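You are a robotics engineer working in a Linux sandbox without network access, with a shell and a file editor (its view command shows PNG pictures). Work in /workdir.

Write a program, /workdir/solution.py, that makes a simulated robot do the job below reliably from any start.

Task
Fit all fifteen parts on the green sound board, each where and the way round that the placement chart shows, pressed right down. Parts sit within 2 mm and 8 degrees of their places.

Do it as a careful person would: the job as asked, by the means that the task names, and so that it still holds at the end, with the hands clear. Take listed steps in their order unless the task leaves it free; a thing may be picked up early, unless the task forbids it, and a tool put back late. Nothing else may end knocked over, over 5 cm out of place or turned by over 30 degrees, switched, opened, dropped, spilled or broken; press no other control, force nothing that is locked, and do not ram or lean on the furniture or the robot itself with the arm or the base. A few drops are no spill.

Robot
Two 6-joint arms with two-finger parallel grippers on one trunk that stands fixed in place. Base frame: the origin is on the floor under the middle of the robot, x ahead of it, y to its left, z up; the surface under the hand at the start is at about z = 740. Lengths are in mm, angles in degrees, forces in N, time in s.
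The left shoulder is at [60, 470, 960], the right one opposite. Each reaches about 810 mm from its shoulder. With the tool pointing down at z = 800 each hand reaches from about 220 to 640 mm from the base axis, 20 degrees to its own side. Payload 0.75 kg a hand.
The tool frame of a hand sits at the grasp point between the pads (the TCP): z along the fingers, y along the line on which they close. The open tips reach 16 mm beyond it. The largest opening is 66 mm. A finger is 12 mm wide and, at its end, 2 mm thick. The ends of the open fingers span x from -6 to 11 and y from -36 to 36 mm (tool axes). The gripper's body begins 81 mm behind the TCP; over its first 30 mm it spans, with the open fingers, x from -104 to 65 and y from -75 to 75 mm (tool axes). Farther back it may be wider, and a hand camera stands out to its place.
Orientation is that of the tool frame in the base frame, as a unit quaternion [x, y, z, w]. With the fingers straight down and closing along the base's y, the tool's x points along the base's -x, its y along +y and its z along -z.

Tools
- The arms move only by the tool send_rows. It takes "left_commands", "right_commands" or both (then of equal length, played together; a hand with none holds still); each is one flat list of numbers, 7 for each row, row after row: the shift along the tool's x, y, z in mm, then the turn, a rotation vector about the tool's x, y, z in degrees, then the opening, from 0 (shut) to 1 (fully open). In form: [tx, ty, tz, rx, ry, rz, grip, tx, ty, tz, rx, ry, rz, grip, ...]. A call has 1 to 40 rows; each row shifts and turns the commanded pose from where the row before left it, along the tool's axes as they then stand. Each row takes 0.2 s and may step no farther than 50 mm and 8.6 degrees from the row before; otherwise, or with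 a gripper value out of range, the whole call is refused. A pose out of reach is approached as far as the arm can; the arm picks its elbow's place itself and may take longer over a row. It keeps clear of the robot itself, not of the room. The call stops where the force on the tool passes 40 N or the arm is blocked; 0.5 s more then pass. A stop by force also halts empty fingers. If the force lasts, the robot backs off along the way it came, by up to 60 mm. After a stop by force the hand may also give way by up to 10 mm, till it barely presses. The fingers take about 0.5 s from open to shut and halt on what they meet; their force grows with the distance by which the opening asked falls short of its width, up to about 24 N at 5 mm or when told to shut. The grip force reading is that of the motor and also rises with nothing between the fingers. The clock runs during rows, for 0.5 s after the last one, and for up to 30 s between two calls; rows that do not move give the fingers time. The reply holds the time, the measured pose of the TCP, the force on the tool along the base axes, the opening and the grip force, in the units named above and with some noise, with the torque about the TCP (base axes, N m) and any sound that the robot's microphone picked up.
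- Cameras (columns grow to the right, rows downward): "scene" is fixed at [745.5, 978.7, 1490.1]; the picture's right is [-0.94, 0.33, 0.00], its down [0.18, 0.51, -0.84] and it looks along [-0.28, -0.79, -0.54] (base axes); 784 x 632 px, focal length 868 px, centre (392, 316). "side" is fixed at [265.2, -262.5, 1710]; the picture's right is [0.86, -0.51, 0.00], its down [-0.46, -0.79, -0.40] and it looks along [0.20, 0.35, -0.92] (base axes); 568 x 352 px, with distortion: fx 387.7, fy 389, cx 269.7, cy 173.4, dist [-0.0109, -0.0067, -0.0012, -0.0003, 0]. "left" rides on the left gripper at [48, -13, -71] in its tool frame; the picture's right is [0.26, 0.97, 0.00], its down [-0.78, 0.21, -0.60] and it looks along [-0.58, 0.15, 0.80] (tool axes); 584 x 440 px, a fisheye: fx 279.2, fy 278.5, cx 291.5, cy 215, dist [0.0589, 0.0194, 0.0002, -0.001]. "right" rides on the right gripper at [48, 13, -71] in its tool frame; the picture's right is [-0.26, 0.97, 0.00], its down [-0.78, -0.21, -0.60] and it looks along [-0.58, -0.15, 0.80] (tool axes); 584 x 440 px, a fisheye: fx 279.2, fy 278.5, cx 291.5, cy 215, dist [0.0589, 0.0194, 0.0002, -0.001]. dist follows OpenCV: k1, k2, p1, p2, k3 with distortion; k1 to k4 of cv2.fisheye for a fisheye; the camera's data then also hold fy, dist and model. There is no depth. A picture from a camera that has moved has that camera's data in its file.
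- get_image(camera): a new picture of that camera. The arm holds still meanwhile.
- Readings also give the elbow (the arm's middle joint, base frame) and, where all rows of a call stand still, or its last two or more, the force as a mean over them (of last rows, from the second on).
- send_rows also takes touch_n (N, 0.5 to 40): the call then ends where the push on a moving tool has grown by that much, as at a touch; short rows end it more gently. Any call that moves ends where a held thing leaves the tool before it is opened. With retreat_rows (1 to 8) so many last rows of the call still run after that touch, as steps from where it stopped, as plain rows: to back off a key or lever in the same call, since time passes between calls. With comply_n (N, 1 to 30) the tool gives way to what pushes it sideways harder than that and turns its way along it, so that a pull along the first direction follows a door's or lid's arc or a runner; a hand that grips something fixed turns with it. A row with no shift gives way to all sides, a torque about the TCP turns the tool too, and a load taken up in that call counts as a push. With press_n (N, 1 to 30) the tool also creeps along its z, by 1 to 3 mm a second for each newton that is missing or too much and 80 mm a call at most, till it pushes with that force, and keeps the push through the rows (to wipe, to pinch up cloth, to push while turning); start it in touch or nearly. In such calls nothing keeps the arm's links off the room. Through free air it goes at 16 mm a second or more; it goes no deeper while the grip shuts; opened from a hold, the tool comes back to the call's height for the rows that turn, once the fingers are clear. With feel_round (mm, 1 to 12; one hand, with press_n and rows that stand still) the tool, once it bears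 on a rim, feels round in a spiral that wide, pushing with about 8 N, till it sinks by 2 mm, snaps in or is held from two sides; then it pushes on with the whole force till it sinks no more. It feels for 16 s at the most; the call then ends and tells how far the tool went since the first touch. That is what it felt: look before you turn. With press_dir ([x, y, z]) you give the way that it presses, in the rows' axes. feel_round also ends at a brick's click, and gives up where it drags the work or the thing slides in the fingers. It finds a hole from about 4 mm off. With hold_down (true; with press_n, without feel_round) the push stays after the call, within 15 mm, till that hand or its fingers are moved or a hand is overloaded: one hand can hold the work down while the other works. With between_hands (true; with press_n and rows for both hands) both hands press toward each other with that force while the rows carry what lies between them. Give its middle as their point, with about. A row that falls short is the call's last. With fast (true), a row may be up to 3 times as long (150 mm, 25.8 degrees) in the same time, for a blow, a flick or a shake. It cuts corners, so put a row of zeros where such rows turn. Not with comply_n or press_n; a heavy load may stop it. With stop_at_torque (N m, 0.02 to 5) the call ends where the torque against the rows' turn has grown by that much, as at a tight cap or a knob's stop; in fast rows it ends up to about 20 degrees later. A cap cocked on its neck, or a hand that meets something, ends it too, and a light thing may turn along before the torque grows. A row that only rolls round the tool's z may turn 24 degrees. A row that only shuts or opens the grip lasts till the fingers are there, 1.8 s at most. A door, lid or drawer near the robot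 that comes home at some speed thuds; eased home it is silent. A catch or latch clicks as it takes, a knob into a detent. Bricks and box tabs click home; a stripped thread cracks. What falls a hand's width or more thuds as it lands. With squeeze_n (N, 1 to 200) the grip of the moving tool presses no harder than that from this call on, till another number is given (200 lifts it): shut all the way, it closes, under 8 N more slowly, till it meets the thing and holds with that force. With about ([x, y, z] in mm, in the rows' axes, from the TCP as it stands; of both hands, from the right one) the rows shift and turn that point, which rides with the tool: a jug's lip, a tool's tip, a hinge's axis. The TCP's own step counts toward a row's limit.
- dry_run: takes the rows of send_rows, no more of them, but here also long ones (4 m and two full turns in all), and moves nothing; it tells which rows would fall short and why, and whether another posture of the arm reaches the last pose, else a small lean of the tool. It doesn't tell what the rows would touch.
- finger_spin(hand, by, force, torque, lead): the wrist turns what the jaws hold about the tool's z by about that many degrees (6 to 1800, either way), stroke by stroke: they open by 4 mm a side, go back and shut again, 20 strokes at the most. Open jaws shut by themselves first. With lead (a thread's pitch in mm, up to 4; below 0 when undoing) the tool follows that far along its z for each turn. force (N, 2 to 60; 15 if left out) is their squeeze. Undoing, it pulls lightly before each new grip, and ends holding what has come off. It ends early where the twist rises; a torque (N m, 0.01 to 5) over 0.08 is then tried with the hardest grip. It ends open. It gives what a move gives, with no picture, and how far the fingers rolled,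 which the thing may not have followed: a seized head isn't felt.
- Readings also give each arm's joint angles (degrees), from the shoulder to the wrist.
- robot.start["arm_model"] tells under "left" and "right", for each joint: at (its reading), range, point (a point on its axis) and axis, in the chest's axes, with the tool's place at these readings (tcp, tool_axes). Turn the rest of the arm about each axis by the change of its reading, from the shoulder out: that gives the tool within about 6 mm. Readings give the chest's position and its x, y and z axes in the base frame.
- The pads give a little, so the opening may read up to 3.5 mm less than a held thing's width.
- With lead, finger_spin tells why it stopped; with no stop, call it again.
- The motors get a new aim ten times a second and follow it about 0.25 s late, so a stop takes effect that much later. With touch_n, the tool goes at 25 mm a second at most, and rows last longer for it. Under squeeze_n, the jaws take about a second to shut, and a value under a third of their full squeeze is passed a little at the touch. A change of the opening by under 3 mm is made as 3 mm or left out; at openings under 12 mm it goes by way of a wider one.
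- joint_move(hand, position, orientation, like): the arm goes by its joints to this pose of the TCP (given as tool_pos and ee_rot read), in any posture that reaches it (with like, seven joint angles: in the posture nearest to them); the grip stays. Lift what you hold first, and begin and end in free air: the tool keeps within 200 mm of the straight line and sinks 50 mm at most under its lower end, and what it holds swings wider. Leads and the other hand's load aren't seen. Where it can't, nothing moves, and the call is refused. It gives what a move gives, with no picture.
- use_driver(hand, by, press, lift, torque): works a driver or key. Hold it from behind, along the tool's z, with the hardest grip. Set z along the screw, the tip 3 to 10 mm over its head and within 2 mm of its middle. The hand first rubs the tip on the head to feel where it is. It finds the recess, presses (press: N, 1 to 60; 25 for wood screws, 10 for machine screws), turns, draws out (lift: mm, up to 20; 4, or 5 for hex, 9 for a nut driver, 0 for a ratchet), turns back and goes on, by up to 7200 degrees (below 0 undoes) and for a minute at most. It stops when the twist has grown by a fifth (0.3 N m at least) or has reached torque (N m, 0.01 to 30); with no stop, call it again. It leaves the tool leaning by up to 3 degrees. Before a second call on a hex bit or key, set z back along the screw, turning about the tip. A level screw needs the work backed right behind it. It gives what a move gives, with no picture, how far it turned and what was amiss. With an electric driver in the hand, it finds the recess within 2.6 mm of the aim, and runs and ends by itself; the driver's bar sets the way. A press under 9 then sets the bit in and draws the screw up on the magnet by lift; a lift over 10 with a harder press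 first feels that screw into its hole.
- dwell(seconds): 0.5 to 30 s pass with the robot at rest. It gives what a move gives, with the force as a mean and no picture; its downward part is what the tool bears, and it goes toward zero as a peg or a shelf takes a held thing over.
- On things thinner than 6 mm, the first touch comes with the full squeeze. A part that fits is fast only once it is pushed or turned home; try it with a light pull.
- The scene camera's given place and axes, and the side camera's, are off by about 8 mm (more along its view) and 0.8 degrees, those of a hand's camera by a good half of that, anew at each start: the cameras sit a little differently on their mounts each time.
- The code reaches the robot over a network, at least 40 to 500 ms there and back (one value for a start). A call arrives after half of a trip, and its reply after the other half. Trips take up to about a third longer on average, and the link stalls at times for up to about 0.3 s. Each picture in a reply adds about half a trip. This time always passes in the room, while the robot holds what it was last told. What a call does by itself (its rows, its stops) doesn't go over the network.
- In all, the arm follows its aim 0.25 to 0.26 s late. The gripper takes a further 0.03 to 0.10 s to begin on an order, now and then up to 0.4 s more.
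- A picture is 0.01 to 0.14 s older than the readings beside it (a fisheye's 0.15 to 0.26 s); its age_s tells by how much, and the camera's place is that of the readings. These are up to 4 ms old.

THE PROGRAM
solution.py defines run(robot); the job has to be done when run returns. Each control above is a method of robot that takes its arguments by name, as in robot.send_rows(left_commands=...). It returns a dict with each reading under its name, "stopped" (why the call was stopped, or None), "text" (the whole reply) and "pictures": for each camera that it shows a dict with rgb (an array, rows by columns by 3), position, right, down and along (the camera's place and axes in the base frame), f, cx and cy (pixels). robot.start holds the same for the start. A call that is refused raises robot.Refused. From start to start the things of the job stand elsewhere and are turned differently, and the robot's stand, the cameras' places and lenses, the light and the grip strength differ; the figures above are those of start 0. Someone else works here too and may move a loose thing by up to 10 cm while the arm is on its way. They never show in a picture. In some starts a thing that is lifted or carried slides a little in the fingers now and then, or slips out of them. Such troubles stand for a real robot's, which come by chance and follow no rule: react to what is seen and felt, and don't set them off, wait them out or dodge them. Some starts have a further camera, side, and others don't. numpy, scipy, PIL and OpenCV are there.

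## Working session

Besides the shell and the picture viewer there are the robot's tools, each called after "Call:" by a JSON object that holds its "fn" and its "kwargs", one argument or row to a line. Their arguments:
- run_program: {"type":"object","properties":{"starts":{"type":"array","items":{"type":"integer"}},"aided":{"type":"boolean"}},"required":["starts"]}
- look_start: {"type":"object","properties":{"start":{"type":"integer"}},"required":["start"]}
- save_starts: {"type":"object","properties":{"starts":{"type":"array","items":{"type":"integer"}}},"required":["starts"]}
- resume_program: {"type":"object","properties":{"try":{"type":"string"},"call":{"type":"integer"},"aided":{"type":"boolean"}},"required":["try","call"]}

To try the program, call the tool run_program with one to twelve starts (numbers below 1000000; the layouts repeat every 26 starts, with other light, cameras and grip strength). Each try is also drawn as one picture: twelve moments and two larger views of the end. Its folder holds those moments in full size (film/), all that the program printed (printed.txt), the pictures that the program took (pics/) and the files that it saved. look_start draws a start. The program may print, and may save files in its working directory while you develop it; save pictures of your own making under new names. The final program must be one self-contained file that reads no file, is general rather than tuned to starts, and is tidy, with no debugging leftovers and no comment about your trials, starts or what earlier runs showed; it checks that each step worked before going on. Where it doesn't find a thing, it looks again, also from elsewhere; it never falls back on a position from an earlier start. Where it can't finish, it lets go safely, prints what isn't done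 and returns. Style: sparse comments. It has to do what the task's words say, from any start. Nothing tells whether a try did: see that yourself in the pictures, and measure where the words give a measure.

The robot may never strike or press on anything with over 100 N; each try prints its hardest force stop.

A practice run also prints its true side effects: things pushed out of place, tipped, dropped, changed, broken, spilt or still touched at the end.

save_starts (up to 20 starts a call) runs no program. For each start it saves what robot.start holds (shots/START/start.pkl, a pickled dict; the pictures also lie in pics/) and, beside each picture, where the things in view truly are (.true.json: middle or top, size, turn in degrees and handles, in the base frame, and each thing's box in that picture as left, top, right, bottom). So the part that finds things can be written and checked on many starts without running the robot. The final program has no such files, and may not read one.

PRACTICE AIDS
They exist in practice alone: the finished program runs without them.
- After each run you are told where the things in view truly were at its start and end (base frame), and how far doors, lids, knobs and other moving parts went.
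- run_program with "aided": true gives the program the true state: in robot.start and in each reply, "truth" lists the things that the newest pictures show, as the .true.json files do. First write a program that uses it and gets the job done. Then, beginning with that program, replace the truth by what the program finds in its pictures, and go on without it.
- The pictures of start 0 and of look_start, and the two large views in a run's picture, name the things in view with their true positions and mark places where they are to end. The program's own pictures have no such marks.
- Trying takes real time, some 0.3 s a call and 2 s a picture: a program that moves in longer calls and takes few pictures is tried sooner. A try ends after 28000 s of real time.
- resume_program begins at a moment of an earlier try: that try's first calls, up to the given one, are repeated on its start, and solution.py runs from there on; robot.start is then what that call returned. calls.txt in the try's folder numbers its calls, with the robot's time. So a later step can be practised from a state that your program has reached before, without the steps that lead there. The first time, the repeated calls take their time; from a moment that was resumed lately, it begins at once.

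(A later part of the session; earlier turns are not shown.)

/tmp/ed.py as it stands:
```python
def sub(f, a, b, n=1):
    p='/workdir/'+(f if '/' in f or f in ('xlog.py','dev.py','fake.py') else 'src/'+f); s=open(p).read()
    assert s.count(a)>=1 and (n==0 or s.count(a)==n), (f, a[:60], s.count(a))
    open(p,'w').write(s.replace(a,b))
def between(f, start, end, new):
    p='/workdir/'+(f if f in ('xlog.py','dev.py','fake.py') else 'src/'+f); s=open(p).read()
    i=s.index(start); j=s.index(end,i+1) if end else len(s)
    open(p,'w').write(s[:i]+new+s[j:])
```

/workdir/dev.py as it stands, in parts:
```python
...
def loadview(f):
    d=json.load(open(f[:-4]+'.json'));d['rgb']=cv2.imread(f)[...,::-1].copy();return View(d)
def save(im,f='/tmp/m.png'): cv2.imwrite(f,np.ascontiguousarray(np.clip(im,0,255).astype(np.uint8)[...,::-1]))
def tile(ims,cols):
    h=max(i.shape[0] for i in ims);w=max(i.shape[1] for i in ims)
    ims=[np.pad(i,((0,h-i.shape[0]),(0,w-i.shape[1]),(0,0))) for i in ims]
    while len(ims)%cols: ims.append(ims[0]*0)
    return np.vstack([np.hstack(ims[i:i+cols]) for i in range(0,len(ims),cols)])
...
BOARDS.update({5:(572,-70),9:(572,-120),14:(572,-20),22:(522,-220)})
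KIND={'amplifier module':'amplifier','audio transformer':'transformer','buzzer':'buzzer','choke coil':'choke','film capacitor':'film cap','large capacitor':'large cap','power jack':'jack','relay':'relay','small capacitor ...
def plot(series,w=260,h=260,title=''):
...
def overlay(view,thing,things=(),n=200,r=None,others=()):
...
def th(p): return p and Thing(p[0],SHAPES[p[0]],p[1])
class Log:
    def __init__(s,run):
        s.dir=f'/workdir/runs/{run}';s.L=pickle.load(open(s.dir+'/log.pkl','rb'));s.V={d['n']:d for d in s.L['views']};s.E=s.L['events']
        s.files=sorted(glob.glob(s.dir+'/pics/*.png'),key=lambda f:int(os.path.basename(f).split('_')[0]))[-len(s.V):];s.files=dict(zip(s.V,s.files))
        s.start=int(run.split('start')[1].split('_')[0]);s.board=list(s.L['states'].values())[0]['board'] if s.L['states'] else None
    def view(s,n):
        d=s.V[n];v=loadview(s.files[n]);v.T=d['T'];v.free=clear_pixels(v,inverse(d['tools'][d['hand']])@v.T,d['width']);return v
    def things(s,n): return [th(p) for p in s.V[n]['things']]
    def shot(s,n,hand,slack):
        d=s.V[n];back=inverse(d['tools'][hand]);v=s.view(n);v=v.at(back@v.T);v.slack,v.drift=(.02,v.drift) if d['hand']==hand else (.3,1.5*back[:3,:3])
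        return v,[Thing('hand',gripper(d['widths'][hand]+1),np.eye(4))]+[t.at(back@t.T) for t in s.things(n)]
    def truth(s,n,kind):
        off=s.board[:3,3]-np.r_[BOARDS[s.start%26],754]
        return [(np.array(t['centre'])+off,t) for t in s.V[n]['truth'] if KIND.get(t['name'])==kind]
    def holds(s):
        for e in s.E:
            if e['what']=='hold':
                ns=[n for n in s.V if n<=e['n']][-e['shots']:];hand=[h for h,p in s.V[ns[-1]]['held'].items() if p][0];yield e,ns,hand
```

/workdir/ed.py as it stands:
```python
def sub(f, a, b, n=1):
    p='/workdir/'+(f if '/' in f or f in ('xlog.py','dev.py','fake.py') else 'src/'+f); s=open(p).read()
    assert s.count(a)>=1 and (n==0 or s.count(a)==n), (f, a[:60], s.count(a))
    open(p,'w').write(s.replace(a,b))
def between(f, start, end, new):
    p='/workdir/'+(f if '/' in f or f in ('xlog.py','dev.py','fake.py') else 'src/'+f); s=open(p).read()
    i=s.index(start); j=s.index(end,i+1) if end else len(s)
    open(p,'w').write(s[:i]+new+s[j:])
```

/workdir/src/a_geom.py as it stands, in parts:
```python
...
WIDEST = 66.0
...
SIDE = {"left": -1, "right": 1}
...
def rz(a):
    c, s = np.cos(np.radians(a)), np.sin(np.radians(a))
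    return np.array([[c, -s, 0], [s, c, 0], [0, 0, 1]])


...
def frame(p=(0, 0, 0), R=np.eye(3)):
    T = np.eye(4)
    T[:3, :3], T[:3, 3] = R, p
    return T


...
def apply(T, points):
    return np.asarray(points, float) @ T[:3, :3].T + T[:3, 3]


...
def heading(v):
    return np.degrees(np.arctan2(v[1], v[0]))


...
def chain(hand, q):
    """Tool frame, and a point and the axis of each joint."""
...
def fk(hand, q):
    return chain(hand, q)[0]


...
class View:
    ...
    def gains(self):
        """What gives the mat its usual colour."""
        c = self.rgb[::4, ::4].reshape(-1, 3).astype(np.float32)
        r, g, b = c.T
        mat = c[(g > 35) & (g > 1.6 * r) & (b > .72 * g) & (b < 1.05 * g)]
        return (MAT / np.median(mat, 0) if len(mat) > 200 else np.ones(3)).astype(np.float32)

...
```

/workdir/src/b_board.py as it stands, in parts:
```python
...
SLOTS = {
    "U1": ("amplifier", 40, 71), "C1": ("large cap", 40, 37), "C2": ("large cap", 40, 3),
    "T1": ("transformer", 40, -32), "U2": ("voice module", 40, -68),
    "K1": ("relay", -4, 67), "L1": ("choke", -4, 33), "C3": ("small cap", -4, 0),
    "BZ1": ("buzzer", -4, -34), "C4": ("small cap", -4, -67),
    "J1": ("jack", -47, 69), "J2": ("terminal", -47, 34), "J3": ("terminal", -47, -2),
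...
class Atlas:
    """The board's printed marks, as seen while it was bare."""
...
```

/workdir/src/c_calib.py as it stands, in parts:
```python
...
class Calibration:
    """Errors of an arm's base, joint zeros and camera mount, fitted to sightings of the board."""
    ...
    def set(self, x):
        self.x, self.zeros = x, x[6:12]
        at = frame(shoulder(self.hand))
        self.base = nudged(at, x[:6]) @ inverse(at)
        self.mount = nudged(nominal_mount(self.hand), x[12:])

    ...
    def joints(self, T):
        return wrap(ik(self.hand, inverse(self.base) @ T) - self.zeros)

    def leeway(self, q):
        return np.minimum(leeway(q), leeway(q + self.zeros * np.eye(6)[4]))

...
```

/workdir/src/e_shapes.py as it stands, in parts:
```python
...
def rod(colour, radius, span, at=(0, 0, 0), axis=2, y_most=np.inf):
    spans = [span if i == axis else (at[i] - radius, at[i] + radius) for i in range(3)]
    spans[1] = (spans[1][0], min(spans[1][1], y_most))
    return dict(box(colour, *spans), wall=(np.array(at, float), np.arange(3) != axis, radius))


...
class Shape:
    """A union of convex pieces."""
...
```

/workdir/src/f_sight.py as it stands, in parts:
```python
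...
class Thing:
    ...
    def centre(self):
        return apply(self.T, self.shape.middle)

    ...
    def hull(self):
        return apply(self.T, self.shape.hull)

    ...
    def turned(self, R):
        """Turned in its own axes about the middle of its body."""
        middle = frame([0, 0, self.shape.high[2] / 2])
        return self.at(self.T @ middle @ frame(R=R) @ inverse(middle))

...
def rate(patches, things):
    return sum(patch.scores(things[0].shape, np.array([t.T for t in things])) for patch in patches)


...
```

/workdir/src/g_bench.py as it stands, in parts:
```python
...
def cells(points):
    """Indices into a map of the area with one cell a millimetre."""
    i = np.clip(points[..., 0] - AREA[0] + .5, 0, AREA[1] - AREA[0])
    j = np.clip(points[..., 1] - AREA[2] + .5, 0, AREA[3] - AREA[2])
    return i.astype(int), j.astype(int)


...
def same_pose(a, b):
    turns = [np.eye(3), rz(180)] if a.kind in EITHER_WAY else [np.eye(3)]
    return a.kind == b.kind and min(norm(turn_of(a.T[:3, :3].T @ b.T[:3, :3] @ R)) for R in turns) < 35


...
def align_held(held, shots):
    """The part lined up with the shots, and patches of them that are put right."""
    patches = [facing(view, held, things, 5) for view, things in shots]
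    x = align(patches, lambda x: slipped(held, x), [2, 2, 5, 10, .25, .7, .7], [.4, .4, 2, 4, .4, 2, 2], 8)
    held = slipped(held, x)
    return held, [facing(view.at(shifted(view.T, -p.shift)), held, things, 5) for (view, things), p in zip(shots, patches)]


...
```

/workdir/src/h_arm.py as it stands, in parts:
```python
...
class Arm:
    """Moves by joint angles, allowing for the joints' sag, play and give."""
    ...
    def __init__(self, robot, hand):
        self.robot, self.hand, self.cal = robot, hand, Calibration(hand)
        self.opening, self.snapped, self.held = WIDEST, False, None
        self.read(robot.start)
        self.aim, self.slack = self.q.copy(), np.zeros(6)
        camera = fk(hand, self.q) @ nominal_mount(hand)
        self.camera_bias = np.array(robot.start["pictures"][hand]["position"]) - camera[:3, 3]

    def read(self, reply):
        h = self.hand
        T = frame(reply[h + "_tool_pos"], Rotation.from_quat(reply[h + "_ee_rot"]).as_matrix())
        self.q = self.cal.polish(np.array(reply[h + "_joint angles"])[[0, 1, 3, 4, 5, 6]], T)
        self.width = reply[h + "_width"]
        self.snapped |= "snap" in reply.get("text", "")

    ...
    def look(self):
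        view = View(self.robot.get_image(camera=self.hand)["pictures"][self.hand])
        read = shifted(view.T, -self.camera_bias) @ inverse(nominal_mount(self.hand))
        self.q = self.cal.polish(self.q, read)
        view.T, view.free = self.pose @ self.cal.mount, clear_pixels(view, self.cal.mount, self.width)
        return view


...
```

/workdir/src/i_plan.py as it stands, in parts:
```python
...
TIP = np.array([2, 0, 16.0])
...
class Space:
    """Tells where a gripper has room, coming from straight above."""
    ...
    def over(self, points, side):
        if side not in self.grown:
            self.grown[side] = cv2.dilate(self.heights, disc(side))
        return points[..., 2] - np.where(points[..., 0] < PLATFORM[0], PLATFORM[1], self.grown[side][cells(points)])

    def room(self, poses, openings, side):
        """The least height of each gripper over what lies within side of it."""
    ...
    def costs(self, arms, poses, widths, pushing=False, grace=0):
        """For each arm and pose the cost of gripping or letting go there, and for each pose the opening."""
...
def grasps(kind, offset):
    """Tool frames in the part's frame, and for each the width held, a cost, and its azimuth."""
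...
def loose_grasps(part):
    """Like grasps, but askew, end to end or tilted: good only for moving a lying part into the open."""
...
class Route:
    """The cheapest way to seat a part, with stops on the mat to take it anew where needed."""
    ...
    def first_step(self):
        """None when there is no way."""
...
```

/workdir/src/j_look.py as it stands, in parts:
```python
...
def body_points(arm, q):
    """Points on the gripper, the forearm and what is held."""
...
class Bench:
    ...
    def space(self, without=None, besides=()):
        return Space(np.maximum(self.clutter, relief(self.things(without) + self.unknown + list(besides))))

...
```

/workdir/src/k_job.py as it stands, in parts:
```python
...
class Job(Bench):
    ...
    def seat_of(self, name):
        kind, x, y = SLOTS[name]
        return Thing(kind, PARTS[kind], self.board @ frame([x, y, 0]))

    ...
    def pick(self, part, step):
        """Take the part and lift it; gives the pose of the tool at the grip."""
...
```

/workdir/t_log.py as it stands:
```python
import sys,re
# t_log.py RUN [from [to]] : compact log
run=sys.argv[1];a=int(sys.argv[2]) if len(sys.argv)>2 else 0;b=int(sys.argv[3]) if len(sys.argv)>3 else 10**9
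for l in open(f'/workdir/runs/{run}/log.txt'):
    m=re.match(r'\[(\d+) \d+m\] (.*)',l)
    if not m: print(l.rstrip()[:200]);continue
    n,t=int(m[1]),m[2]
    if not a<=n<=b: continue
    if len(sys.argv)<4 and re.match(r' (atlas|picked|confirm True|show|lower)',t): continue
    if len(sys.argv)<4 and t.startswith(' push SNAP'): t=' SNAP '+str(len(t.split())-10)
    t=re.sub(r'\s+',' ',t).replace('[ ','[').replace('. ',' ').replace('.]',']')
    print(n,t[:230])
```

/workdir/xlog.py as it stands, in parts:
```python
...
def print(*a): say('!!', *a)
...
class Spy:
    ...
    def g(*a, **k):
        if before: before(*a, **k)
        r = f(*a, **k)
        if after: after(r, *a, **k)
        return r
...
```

View /tmp/m.png

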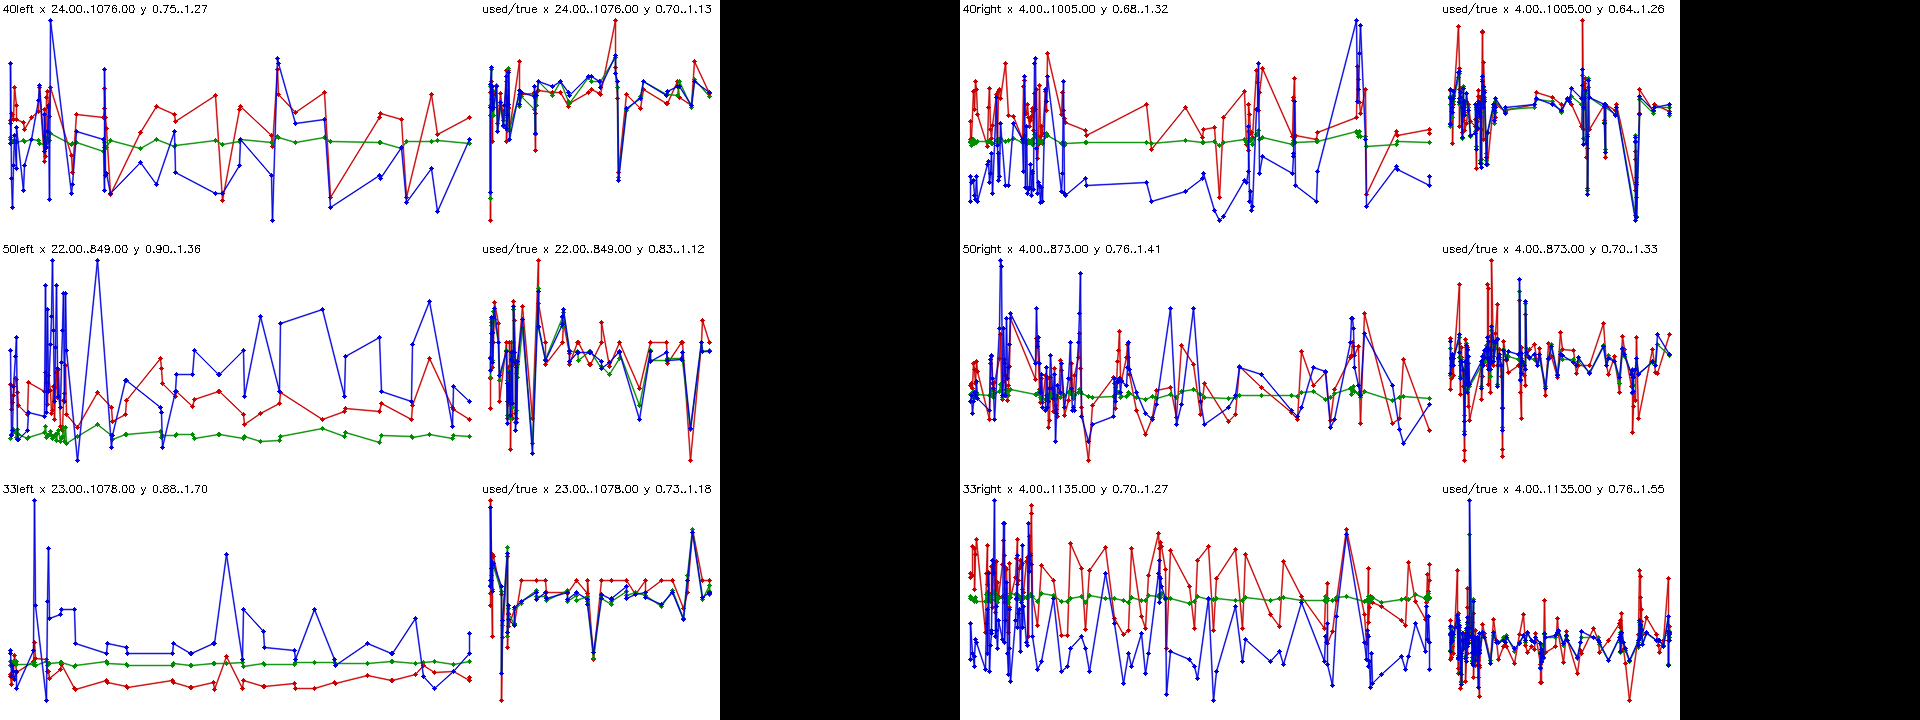

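```bash
cd /workdir && export OMP_NUM_THREADS=1 && cat > /tmp/e.py <<'EOF'
exec(open('/workdir/ed.py').read())
sub('h_arm.py',"self.opening, self.snapped, self.held = WIDEST, False, None","self.opening, self.snapped, self.held, self.tints = WIDEST, False, None, []")
sub('h_arm.py',"""        view.T, view.free = self.pose""","""        self.tints.append(view.gains / view.gains[1])
        view.gains = view.gains[1] * np.median(self.tints, 0)
        view.T, view.free = self.pose""")
sub('dev.py',"d=s.V[n];v=loadview(s.files[n]);v.T=d['T'];","d=s.V[n];v=loadview(s.files[n]);v.gains=v.gains[1]*s.tint(d['hand']) if TINT else v.gains;v.T=d['T'];")
sub('dev.py',"class Log:\n","""TINT=True
class Log:
    @functools.cache
    def tint(s,h): return np.median([(g:=loadview(s.files[n]).gains)/g[1] for n in [n for n in s.V if s.V[n]['hand']==h][:60:2]],0)
""")
EOF
python /tmp/e.py
for a in "48 937 1110" "33 920 995" "50 304 380"; do set -- $a; echo == $1; python t_log.py 038_start$1 $2 $3 | grep "J1\|show\|inspect\|!!\|picked" | cut -c1-150; done; python t_log.py 038_start48 1365 1380 | cut -c1-250;  python t_log.py 038_start41 780 800 | cut -c1-250
cat > t_show.py <<'EOF'
exec(open('/workdir/dev.py').read())
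ims=[]
for arg in sys.argv[1:]:
  run,want=arg.split(':');L=Log(run);want=eval('['+want+']')
  for e,ns,hand in L.holds():
    if not any(abs(e['n']-w)<4 for w in want): continue
    shots=[L.shot(n,hand,0) for n in ns];b,a=th(e['before']),th(e['after'])
    for v,things in shots:
        r=a.shape.radius+4
        ims.append(overlay(v,a,n=220,r=r)); ims.append(overlay(v,Thing('',Shape(rod('mat',.01,.01)),frame(a.centre)),n=220,r=r))
save(tile(ims,6))
EOF
python t_show.py 038_start48:993,1075 038_start33:976 038_start50:323
```

```text
== 48
937 J1 via right cost 2.7 lean 45 open 23 at [149 -306 -9] tilt 90 roll 90 yaw -36
957  picked width 14.9 16.4 off [0.8 -0.2 0.5 -0.3 -0.7 1 ]
968 J1 FIT right cost 0.3 lean 52 open 23 at [-160 103 -9] tilt 90 roll 90 yaw 150
986  picked width 14.9 16.4 off [-0.5 -0.4 0.9 -0.2 -1 0.2]
993  show [-1 0.7 -2.7 109.6 -2.5 -142.6]
993 !! the jack cannot be fitted as it is held: laying it aside
1008 J1 via left cost 4.9 lean 45 open 23 at [-172 169 -9] tilt 90 roll -90 yaw -90
1021  picked width 14.9 16.4 off [-0.1 -0.5 -0.8 -0.1 -0.2 0.5]
1030 J1 via left cost 2.5 lean 38 open 18 at [-173 167 -4] tilt 180 roll -90 yaw -105
1043  picked width 10.1 10.8 off [0.3 -0.1 -0.6 0.4 0 0.5]
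1056 J1 FIT right cost 0.2 lean 52 open 18 at [-174 169 -6] tilt 90 roll -0 yaw -90
1072  picked width 10.1 10.8 off [0.8 -0.1 -0.5 0.4 0.1 0.4]
1079  show [-0 0 -4.2 0.2 1 0.9]
== 33
927 J1 via right cost 5.3 lean 14 open 23 at [130 -138 -9] tilt 90 roll -90 yaw -86
936  picked width 19.1 19.9 off [-0.1 0.5 1.2 -0.3 0.4 -0.4]
950 J1 FIT left cost 0.5 lean 52 open 23 at [-201 78 -9] tilt 90 roll -90 yaw 75
969  picked width 15.2 16.4 off [-1.3 -0.8 0.3 -0.9 -0.3 0.2]
976  show [-1.7 0.1 -1.5 108.1 -2.2 -143.4]
976 !! the jack cannot be fitted as it is held: laying it aside
976 !! there is no place to rest the jack
976 !! out of the left arm's reach
== 50
304 inspect [-223 -76 -8] None None [4.6, 1.7, 1.8]
304 J1 FIT right cost 0.7 lean 45 open 23 at [-221 -146 -9] tilt 90 roll 90 yaw 138
316  picked width 15.0 16.4 off [-0.1 -0.4 0.4 0.2 0 0.3]
323  show [-0.8 -0.1 -1.5 -0.4 -1.2 -1 ]
323 !! the jack cannot be fitted as it is held: laying it aside
334 J1 FIT right cost 0.3 lean 52 open 23 at [-235 188 -9] tilt 90 roll 90 yaw -75
347  picked width 15.0 16.4 off [-0.1 -0.5 -0.4 0.4 -0.1 -0 ]
354  show [0.4 0.5 -0.4 0.1 1.2 0.5]
1372  lower [-0 0.5 1.2]
1373 !! the right arm stopped: stopped in row 1 (right hand): the force on the tool passed its limit at 40 N (the readings are from after the stop); the commanded pose is now the measured one
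781  lower [-1.9 -0.9 -0.1]
783 C2 FIT right cost 0.3 lean 45 open 26 at [-158 -106 -5] tilt 90 roll 78 yaw -90
785  confirm True [-1.5 1.3 0 -0 -0 -2.2] 2.1
794  lower [2 1.1 1.6]
795 !! the right arm stopped: stopped in row 1 (right hand): the force on the tool passed its limit at 40 N (the readings are from after the stop); the commanded pose is now the measured one
```

View /tmp/m.png

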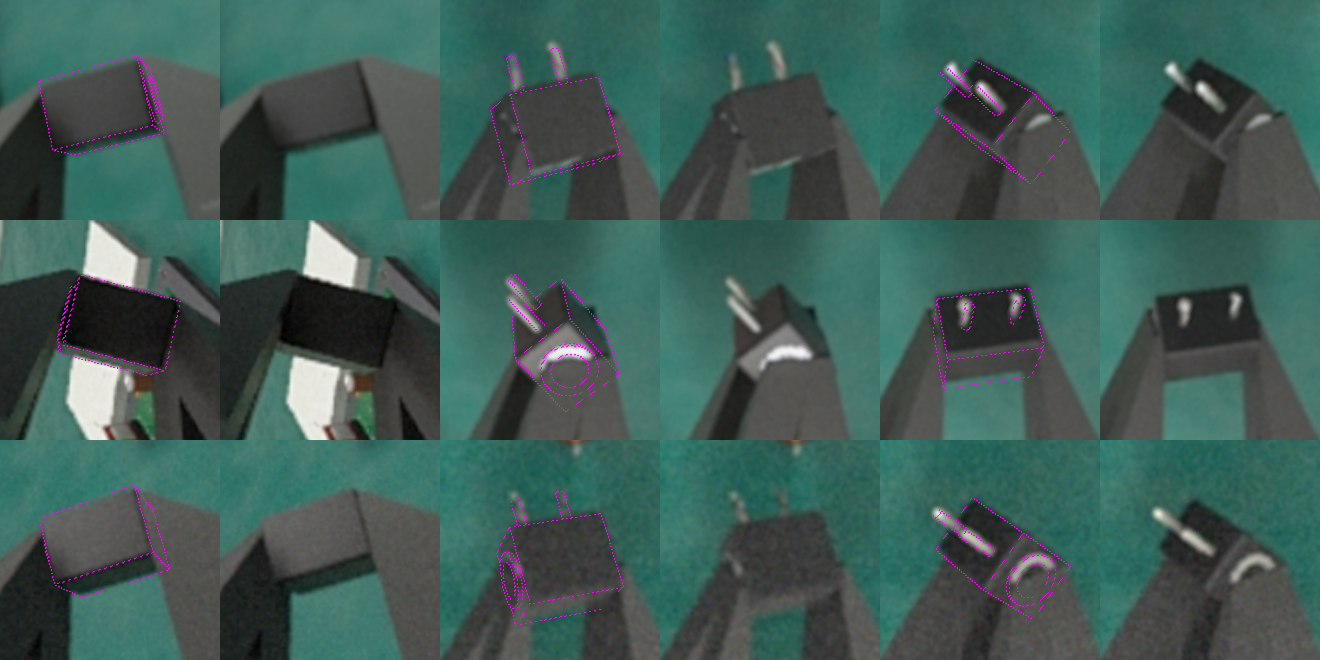

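```bash
cd /workdir && export OMP_NUM_THREADS=1 && cat > /tmp/t.py <<'EOF'
exec(open('/workdir/dev.py').read())
for run in sorted(glob.glob('runs/038_*')+glob.glob('runs/033_*')):
  run=os.path.basename(run)
  try: L=Log(run)
  except Exception: continue
  for e,ns,hand in L.holds():
    a=th(e['after']);b=th(e['before'])
    if a.kind!='jack': continue
    shots=[L.shot(n,hand,0) for n in ns];f,p=align_held(a,shots)
    g=f.turned(rz(180));g2,p2=align_held(g,shots)
    print(run,e['n'],'flipped' if not same_pose(a,b) else '', round(np.ptp(a.hull[:,1])),[int(rate([k],[f])[0]-rate([k],[g])[0]) for k in p],[int(rate([k],[f])[0]-rate([k2],[g2])[0]) for k,k2 in zip(p,p2)])
for run,a,b in (('038_start41',786,796),('038_start48',1364,1374),('038_start40',1684,1692),('038_start30',1296,1304)):
    L=Log(run)
    for m in L.L['moves']:
        if a<=m[0]<=b: print(run[-2:],m[0],m[1],np.round(m[3]),np.round(m[4]),m[5])
EOF
python /tmp/t.py; ls runs/038_start30/film; tail -3 runs/038_start30/calls.txt | cut -c1-200
```

```text
033_start32 215  16 [0, 605, -119] [35, 567, -160]
033_start32 254  16 [0, -55, 654] [8, -71, 504]
033_start35 323  17 [0, 305, 141] [215, 411, 128]
033_start36 1284  16 [0, 685, -37] [42, 650, -20]
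033_start38 933  16 [0, 187, 602] [38, 276, 428]
033_start44 1242  16 [0, 422, 43] [12, 417, 57]
033_start46 302  17 [0, 670, -401] [219, 659, -334]
038_start27 1004  17 [0, 1160, 109] [6, 1101, 135]
038_start30 1022  16 [0, 415, -63] [-7, 462, -98]
038_start33 976 flipped 17 [0, 947, 93] [-46, 886, 106]
038_start33 1223  17 [0, -267, 548] [-4, -256, 556]
038_start40 1494  16 [0, 279, -85] [16, 160, -16]
038_start41 1197  17 [0, 260, -45] [0, 238, -52]
038_start47 239  16 [0, 1703, 487] [-5, 1666, 503]
038_start48 993 flipped 17 [0, 359, 133] [-35, 317, 43]
038_start48 1079  11 [-78, 261, -871] [-280, 313, -840]
038_start50 323  17 [0, -135, 882] [-16, -146, 867]
038_start50 354  16 [0, 715, -101] [3, 561, -131]
41 786 right [ 351. -141.  759.] [1. 1. 2.] 25.9
41 787 right [ 350. -142.  756.] [-4. -3.  3.] 25.9
41 788 right [ 352. -141.  753.] [-4. -3.  4.] 25.9
41 789 right [ 353. -140.  752.] [-4. -2.  3.] 25.9
41 790 right [ 353. -140.  751.] [-5. -3.  5.] 25.6
41 791 right [ 354. -140.  751.] [2. 1. 2.] 25.9
41 792 right [ 354. -140.  751.] [1. 0. 6.] 25.9
41 793 right [ 354. -140.  751.] [ 0. -4. 10.] 25.6
41 794 right [ 354. -140.  751.] [-0. -5. 13.] 25.6
41 795 right [ 353. -140.  751.] [-1.  0. -1.] 25.9
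41 796 right [ 354. -141.  794.] [ 4.  4. -6.] 16.6
48 1364 right [ 363. -106.  763.] [-3. -7.  5.] 22.7
48 1365 right [ 363. -106.  763.] [-3. -7.  5.] 22.9
48 1366 right [ 363. -106.  763.] [-4. -8.  7.] 23.2
48 1367 right [ 363. -105.  763.] [-5. -6.  8.] 23.2
48 1368 right [ 363. -105.  763.] [ -5. -10.  10.] 22.7
48 1369 right [ 363. -105.  763.] [ -7. -11.  13.] 22.7
48 1370 right [ 363. -105.  763.] [ -8. -10.  14.] 22.5
48 1371 right [ 363. -105.  763.] [-7. -9. 14.] 22.5
48 1372 right [ 363. -105.  763.] [ -8. -10.  16.] 22.3
48 1373 right [ 363. -104.  763.] [ 0. -0. -0.] 14.0
48 1374 right [ 362. -105.  805.] [ 3.  7. -5.] 14.0
40 1684 right [527. -31. 767.] [-10.  -7.  22.] 10.9
40 1685 right [526. -31. 767.] [-3. -1. 22.] 10.9
40 1686 right [526. -31. 767.] [-4. -3. 23.] 10.9
40 1687 right [526. -31. 767.] [-13.  -8.   5.] 10.9
40 1688 right [526. -32. 767.] [-0.  0. -2.] 10.9
40 1689 right [525. -32. 768.] [-0. -0.  2.] 10.9
40 1690 right [526. -32. 768.] [-1. -0.  1.] 10.9
40 1691 right [525. -32. 768.] [-0.  1.  1.] 19.0
40 1692 right [524. -34. 796.] [11.  7. -4.] 19.0
30 1296 left [620. 264. 894.] [-8.  0.  2.] 65.5
30 1298 left [421. 257. 904.] [1. 0. 2.] 65.5
30 1300 left [ 380.  470. 1072.] [ 4. -1.  1.] 65.5
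30 1301 right [ 270. -556.  890.] [-2.  2. -2.] 65.8
30 1302 right [ 268. -554.  890.] [-0.  1. -1.] 65.8
30 1303 right [ 267. -553.  888.] [ 0.  0. -2.] 65.8
30 1304 right [ 266. -552.  889.] [2. 4. 3.] 65.8
00_0s.png
01_61s.png
02_129s.png
03_224s.png
04_420s.png
05_684s.png
06_1048s.png
07_1292s.png
08_1594s.png
09_1985s.png
10_2446s.png
11_2951s.png
1323 2949.6 s send_rows
1324 2949.7 s get_image
1325 2951.2 s send_rows
```

View /workdir/runs/038_start30/film.png

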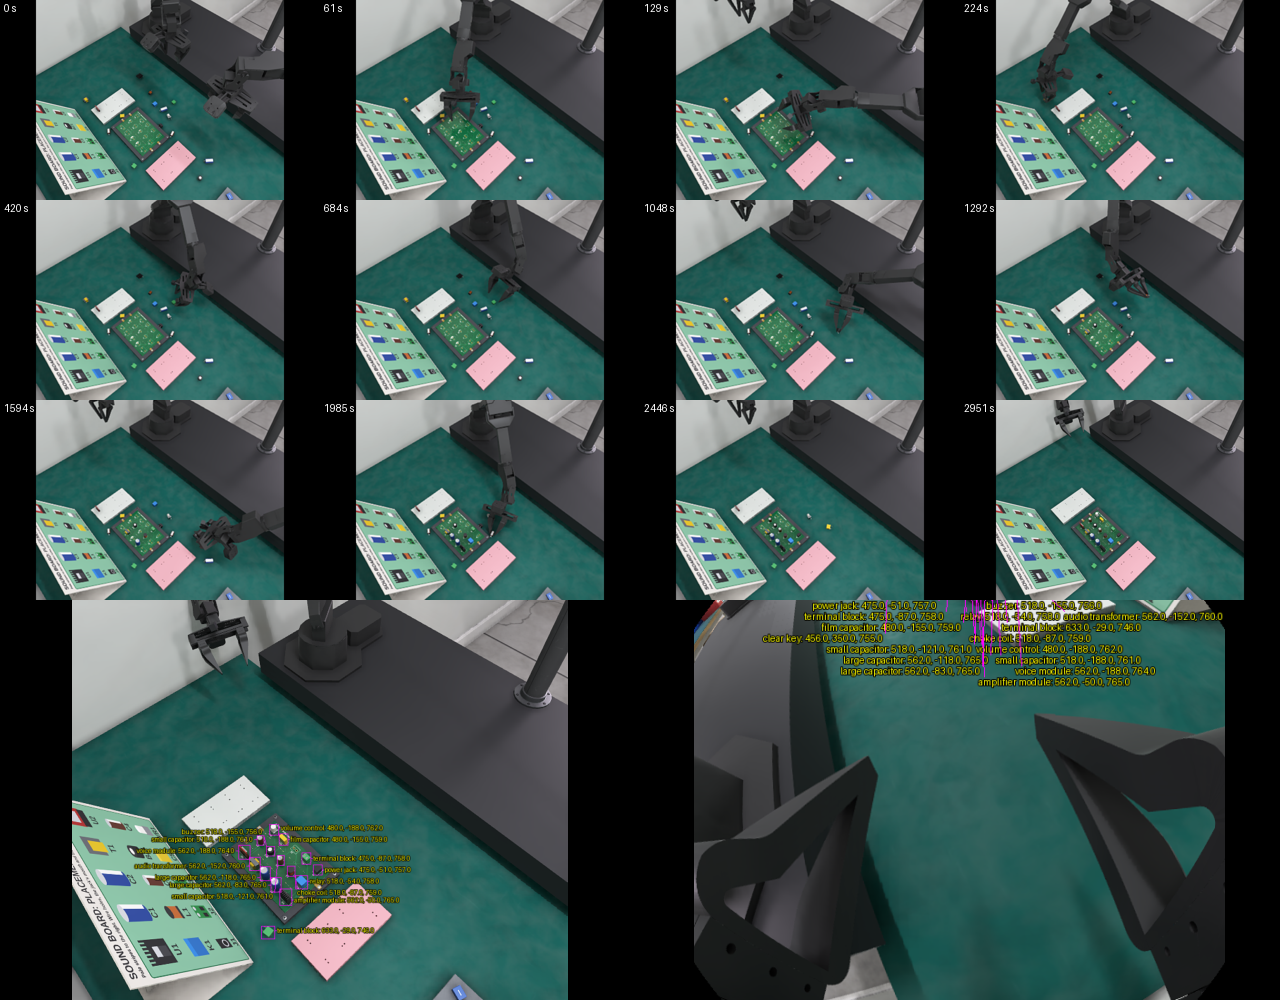

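```bash
cd /workdir && export OMP_NUM_THREADS=1 && cat >> dev.py <<'EOF'
def job_at(L,n=None):
    ns=sorted(L.L['states']);S=L.L['states'][ns[-1] if n is None else max(k for k in ns if k<=n)]
    j=Job.__new__(Job);j.board=S['board'];j.order=S['order'];j.clutter=S['clutter'].astype(np.float32).repeat(2,0).repeat(2,1)[:-1,:-1]
    for k,l in S['lists'].items(): setattr(j,k,[th(p) for p in l])
    j.seated={k:th(p) for k,p in S['seated'].items()};j.arms=[];j.failed=collections.defaultdict(list);j.pulls=[];j.urgency={};j.moves=collections.Counter()
    for h,d in zip(SIDE,S['arms']):
        a=Arm.__new__(Arm);a.hand=h;a.cal=Calibration(h);d=dict(d);a.cal.set(d.pop('x'));a.__dict__.update(d);a.held=None;j.arms.append(a)
    j.atlas=Atlas.__new__(Atlas);j.atlas.marks,j.atlas.patterns=L.L['marks']
    return j
EOF
cat src/c_calib.py; cat > /tmp/t.py <<'EOF'
exec(open('/workdir/dev.py').read())
for run,n,name in (('038_start30',157,'J3'),('038_start30',None,'J3'),('038_start33',156,'C5'),('038_start33',None,'C5'),('038_start40',173,'T1'),('038_start40',None,'T1')):
    L=Log(run);j=job_at(L,n)
    for p in j.loose:
        if p.kind!=SLOTS[name][0]: continue
        r=Route(j.arms,j.space(p),p,j.seat_of(name).T);st=r.first_step()
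        fr,w,fees=loose_grasps(p);pk,_=r.space.costs(j.arms,p.T@fr,w)
        on=np.stack([r.space.costs(j.arms,T@r.frames,r.widths,True)[0] for T in r.seats])
        lee=[a.cal.leeway(a.cal.joints(p.T@fr)).max().round(1) for a in j.arms]
        print(run,n,name,(p.centre-j.board[:3,3]).round(),'cost',st and round(st.cost,1),'pick',r.pick.min(1),'loose',(pk+fees).min(1),lee,'seat',on.min((0,2)),'board',j.board[:2,3])
L=Log('038_start30');j=job_at(L);print([a.q for a in j.arms]);a=j.arms[1];P=body_points(a,a.q);print(P.min(0),chain('right',a.q)[1])
for e in L.E:
    if e['what']=='step' and e['n'] in(157,195):
        T=e['part'][1]@e['grasp'];q=a.cal.joints(T);print(q,T[:3].round(2));P=apply(fk('right',q),Space.POINTS+23*Space.SPREAD);print(P[P[:,0].argsort()[:6]].round(),chain('right',q)[1][2:4].round())
EOF
python /tmp/t.py
```

```text
# ---------------------------------------------------------------- where an arm truly is

def nominal_mount(hand):
    s = SIDE[hand]
    u, _, v = np.linalg.svd(np.array([[-s * .2562, .9666, 0], [-.7757, -s * .2056, -.5967],
                                      [-.5767, -s * .1528, .8025]]).T)
    return frame([48, 12.75 * s, -71], u @ v)


class Calibration:
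    """Errors of an arm's base, joint zeros and camera mount, fitted to sightings of the board."""

    SPREAD = np.array([15, 15, 3, .5, .5, 3] + [.1, 1, 1, 3, 3, 3] + [4, 4, 4, .3, .3, .3])

    def __init__(self, hand):
        self.hand, self.sightings = hand, []
        self.set(np.zeros(18))

    def set(self, x):
        self.x, self.zeros = x, x[6:12]
        at = frame(shoulder(self.hand))
        self.base = nudged(at, x[:6]) @ inverse(at)
        self.mount = nudged(nominal_mount(self.hand), x[12:])

    def tool(self, q):
        return self.base @ fk(self.hand, q + self.zeros)

    def joints(self, T):
        return wrap(ik(self.hand, inverse(self.base) @ T) - self.zeros)

    def leeway(self, q):
        return np.minimum(leeway(q), leeway(q + self.zeros * np.eye(6)[4]))

    def polish(self, q0, T):
        """Joint angles near the coarse readings q0 that give the finer pose reading T."""
        q, noise = q0.copy(), np.repeat([.1, .05], 3)
        for _ in range(2):
            J = np.vstack([jacobian(self.hand, q) / noise[:, None], np.eye(6) / .2])
            q = q + np.linalg.lstsq(J, np.r_[gap(T, fk(self.hand, q)) / noise, (q0 - q) / .2], rcond=None)[0]
        return q

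    def misses(self, board):
        return np.array([gap(self.tool(q) @ self.mount @ inverse(seen), board) for q, seen in self.sightings])

    def fit(self, board):
        def misfit(x):
            self.set(x)
            return np.r_[(self.misses(board) / np.repeat([.25, .07], 3)).ravel(), x / self.SPREAD]
        while True:
            self.set(least_squares(misfit, self.x, method="lm", x_scale=self.SPREAD, xtol=1e-4, ftol=1e-5).x)
            off = norm(self.misses(board) / np.repeat([1, .3], 3), axis=1)
            if off.max() < 1.5 or len(off) < 4:
                return
            self.sightings.pop(off.argmax())
038_start30 157 J3 [-218.   -9.   -8.] cost 4.6 pick [inf  0.] loose [0.67 0.  ] [np.float64(15.9), np.float64(35.7)] seat [inf  0.] board [ 529.64 -116.38]
038_start30 157 J3 [110.  93.  -8.] cost None pick [inf inf] loose [inf inf] [np.float64(-3.4), np.float64(3.7)] seat [inf  0.] board [ 529.64 -116.38]
038_start30 None J3 [110.  93.  -8.] cost None pick [inf inf] loose [inf inf] [np.float64(-3.4), np.float64(3.7)] seat [inf  0.] board [ 529.64 -116.38]
038_start33 156 C5 [127.  54. -10.] cost 5.2 pick [inf inf] loose [ inf 2.52] [np.float64(-99.0), np.float64(7.5)] seat [inf  0.] board [ 520.19 -121.92]
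038_start33 None C5 [147.  81. -10.] cost None pick [inf inf] loose [inf inf] [np.float64(-99.0), np.float64(2.8)] seat [inf  0.] board [ 520.19 -121.92]
038_start40 173 T1 [-144. -255.   -6.] cost None pick [inf  0.] loose [inf  0.] [np.float64(-99.0), np.float64(36.3)] seat [inf inf] board [578.56 -10.11]
038_start40 None T1 [-144. -255.   -6.] cost None pick [inf  0.] loose [inf  0.] [np.float64(-99.0), np.float64(36.3)] seat [inf inf] board [578.56 -10.11]
[array([ -0.41, -11.15, 100.21,   0.72,  85.44,  -0.2 ]), array([-53.59,  16.69, 128.09,  39.79,  85.59,  28.39])]
[ 113.36 -758.83  837.09] [[  60.   -470.    960.  ]
 [  60.   -470.    960.  ]
 [ 145.   -585.26 1230.25]
 [ 247.68 -724.5   985.17]
 [ 247.68 -724.5   985.17]
 [ 247.68 -724.5   985.17]]
[ 73.71  36.82 115.   -77.06  47.32 139.76] [[  -0.71    0.05    0.71  308.  ]
 [   0.04    1.     -0.04 -124.93]
 [  -0.71    0.     -0.71  758.09]]
[[ 132. -146.  868.]
 [ 133. -126.  867.]
 [ 133. -106.  867.]
 [ 134.  -86.  866.]
 [ 158. -147.  844.]
 [ 158. -127.  844.]] [[ 124. -252. 1164.]
 [ 164. -116.  900.]]
[ 73.65  36.56 115.67 -78.4   46.66 140.13] [[  -0.71    0.03    0.71  307.72]
 [   0.02    1.     -0.02 -124.92]
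 [  -0.71    0.     -0.71  758.09]]
[[ 132. -149.  868.]
 [ 132. -129.  867.]
 [ 133. -109.  867.]
 [ 133.  -89.  866.]
 [ 158. -150.  844.]
 [ 158. -130.  844.]] [[ 124. -253. 1165.]
 [ 163. -118.  900.]]
```

```bash
cd /workdir && export OMP_NUM_THREADS=1 && cat > /tmp/t.py <<'EOF'
exec(open('/workdir/dev.py').read())
L=Log('038_start40');j=job_at(L,173);p=[p for p in j.loose if p.kind=='transformer'][0];fr,w,fee,az=grasps('transformer',0);sp=j.space(p)
T=j.seat_of('T1').T@fr
for a in j.arms:
    q=a.cal.joints(T);lee=a.cal.leeway(q);room=sp.room(T,w+3.5,1)
    for k in np.argsort(-lee+99*(room<-6))[:4]: print(a.hand,az[k],round(np.degrees(np.arccos(-T[k,2,2]))),(T[k,:3,3]-j.board[:3,3]).round(),q[k].round(1),lee[k].round(1),room[k].round(1))
    print(a.cal.x.round(1))
ims=[]
for run,n,kind in (('038_start30',157,'terminal'),('038_start33',156,'film cap')):
    L=Log(run);j=job_at(L,n);p=max([p for p in j.loose if p.kind==kind],key=lambda p:p.centre[0]);sp=j.space(p);print(run,p.T[:3].round(2).tolist())
    fr,w,fees=loose_grasps(p);T=p.T@fr;a=j.arms[1];q=a.cal.joints(T);lee=a.cal.leeway(q);room=sp.room(T,w+3.5,1)
    for k in np.argsort(-np.minimum(lee,room))[:5]:
        P=apply(T[k],Space.POINTS+(w[k]+3.5)*Space.SPREAD);m=(sp.over(P,1)-Space.BENEATH).argmin()
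        print(' az',round(heading(T[k,:3,2])),'lean',round(np.degrees(np.arccos(-T[k,2,2]))),q[k].round(1)[1:3],'lee',lee[k].round(1),'room',room[k].round(1),'fee',fees[k].round(1),'w',w[k].round(),Space.POINTS[m],(P[m]-j.board[:3,3]).round())
    i,k=cells(p.centre);ims.append(np.dstack([np.clip((sp.heights[i-150:i+80,k-150:k+80]-740)*6,0,255)]*3)[::-1,::-1].repeat(2,0).repeat(2,1))
for e in L.E:
    if e['what']=='step' and e['name']=='C5':
        T=e['part'][1]@e['grasp'];print(e['n'],'az',heading(T[:3,2]).round(),'lean',np.degrees(np.arccos(-T[2,2])).round(),'y',T[:3,1],'tip',(apply(T,TIP)-th(e['part']).centre),e['opening'],a.cal.joints(T))
        for n in L.V:
            if e['n']<n<e['n']+5: ims.append(overlay(L.view(n),th(e['part']),n=460,r=40))
save(tile(ims,4))
EOF
python /tmp/t.py; python t_log.py 038_start33 1105 1123; python t_log.py 038_start33 1243 1258
```

```text
left 0 22 [ 38. -31.  20.] [nan nan nan nan nan nan] -99.0 1.0
left 0 22 [ 38. -31.  22.] [nan nan nan nan nan nan] -99.0 3.0
left 0 22 [ 34. -31.  18.] [nan nan nan nan nan nan] -99.0 1.0
left 0 22 [ 35. -31.  20.] [nan nan nan nan nan nan] -99.0 3.0
[-0.1  0.3 -0.1  0.  -0.5  0.7 -0.   0.3  0.3 -1.   0.  -0.4 -2.5  0.4  6.5 -0.1 -0.4  0. ]
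right 0 52 [ 31. -31.  18.] [ 46.5  69.5  43.2 -58.   45.5  84.5] -0.5 1.0
right 0 52 [ 33. -31.  19.] [ 46.4  69.6  42.6 -57.5  45.6  83.9] -0.6 2.7
right 0 45 [ 30. -32.  16.] [  45.5   71.    36.6  -44.1   49.6 -108.8] -2.0 1.0
right 0 45 [ 31. -32.  18.] [  45.4   71.2   36.   -43.7   50.  -109.3] -2.2 2.9
[ 0.  -0.5  4.  -0.1  0.2  0.8  0.   0.5 -0.9  0.1 -3.  -2.2  0.2 -2.5 -0.  -0.7 -0.1 -0. ]
038_start30 [[-0.0, 0.98, -0.22, 640.64], [0.0, 0.22, 0.98, -28.17], [1.0, 0.0, -0.0, 746.05]]
 az 40 lean 41 [69.4 40.3] lee -0.4 room 0.5 fee 2.9 w 26.0 [-3.5  1.5 16. ] [109.  75. -13.]
 az 40 lean 41 [70.2 38.1] lee -1.2 room 0.5 fee 2.9 w 26.0 [ 7.5 -1.5 16. ] [109.  75. -13.]
 az 40 lean 41 [71.  37.1] lee -2.0 room 0.5 fee 2.4 w 26.0 [-3.5  1.5 16. ] [112.  77. -13.]
 az 58 lean 50 [70.4 42.4] lee -1.4 room -2.0 fee 2.4 w 25.0 [12.18 10.5  -3.  ] [76. 87. -0.]
 az 58 lean 50 [69.2 44.8] lee -0.2 room -2.0 fee 2.9 w 25.0 [12.18 10.5  -3.  ] [74. 84. -0.]
038_start33 [[0.0, 0.99, -0.12, 647.37], [0.0, -0.12, -0.99, -63.19], [-1.0, 0.0, -0.0, 744.25]]
 az 53 lean 40 [66.4 45.9] lee 2.6 room 0.5 fee 2.0 w 27.0 [ 7.5 -1.5 16. ] [133.  34. -12.]
 az 53 lean 40 [65.9 47.5] lee 3.1 room 0.5 fee 2.0 w 27.0 [-3.5 -1.5 16. ] [107.  54. -12.]
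 az 53 lean 40 [68.1 42.8] lee 0.9 room 0.5 fee 2.0 w 27.0 [-3.5 -1.5 16. ] [111.  61. -12.]
 az 53 lean 40 [67.  45.2] lee 2.0 room 0.5 fee 1.5 w 27.0 [-3.5 -1.5 16. ] [109.  58. -12.]
 az 38 lean 40 [65.5 48.2] lee 3.5 room 0.5 fee 2.6 w 29.0 [-3.5 -1.5 16. ] [113.  66. -12.]
1098 az 57.0 lean 41.0 y [-0.91  0.36 -0.17] tip [-2.   -5.89  3.33] 30.627974479563672 [ 28.4   67.22  44.15  34.14  34.59 -64.7 ]
1247 az 43.0 lean 41.0 y [-0.81  0.57 -0.17] tip [-5.6  -8.23  3.8 ] 32.60923148361647 [ 32.25  69.17  40.01  15.73  30.2  -35.71]
1120  lower [1 -0.7 0.5]
1122 !! the fingers missed the film cap
1245  push SNAP -0.8 -0.6 -0.4 0.9 1.4 1.9 2.3 3.5 4.3 4.6 7.5 F 8.5 xy [-0.3 0.9] q2 50
1247 C5 via right cost 12.8 lean 41 open 33 at [140 72 -10] tilt 90 roll -0 yaw -80
1249  confirm True [0.7 0.6 0 -0 0 -0.1] 5.3
1255  lower [-0.1 0.3 -0.1]
1257 !! the fingers missed the film cap
```

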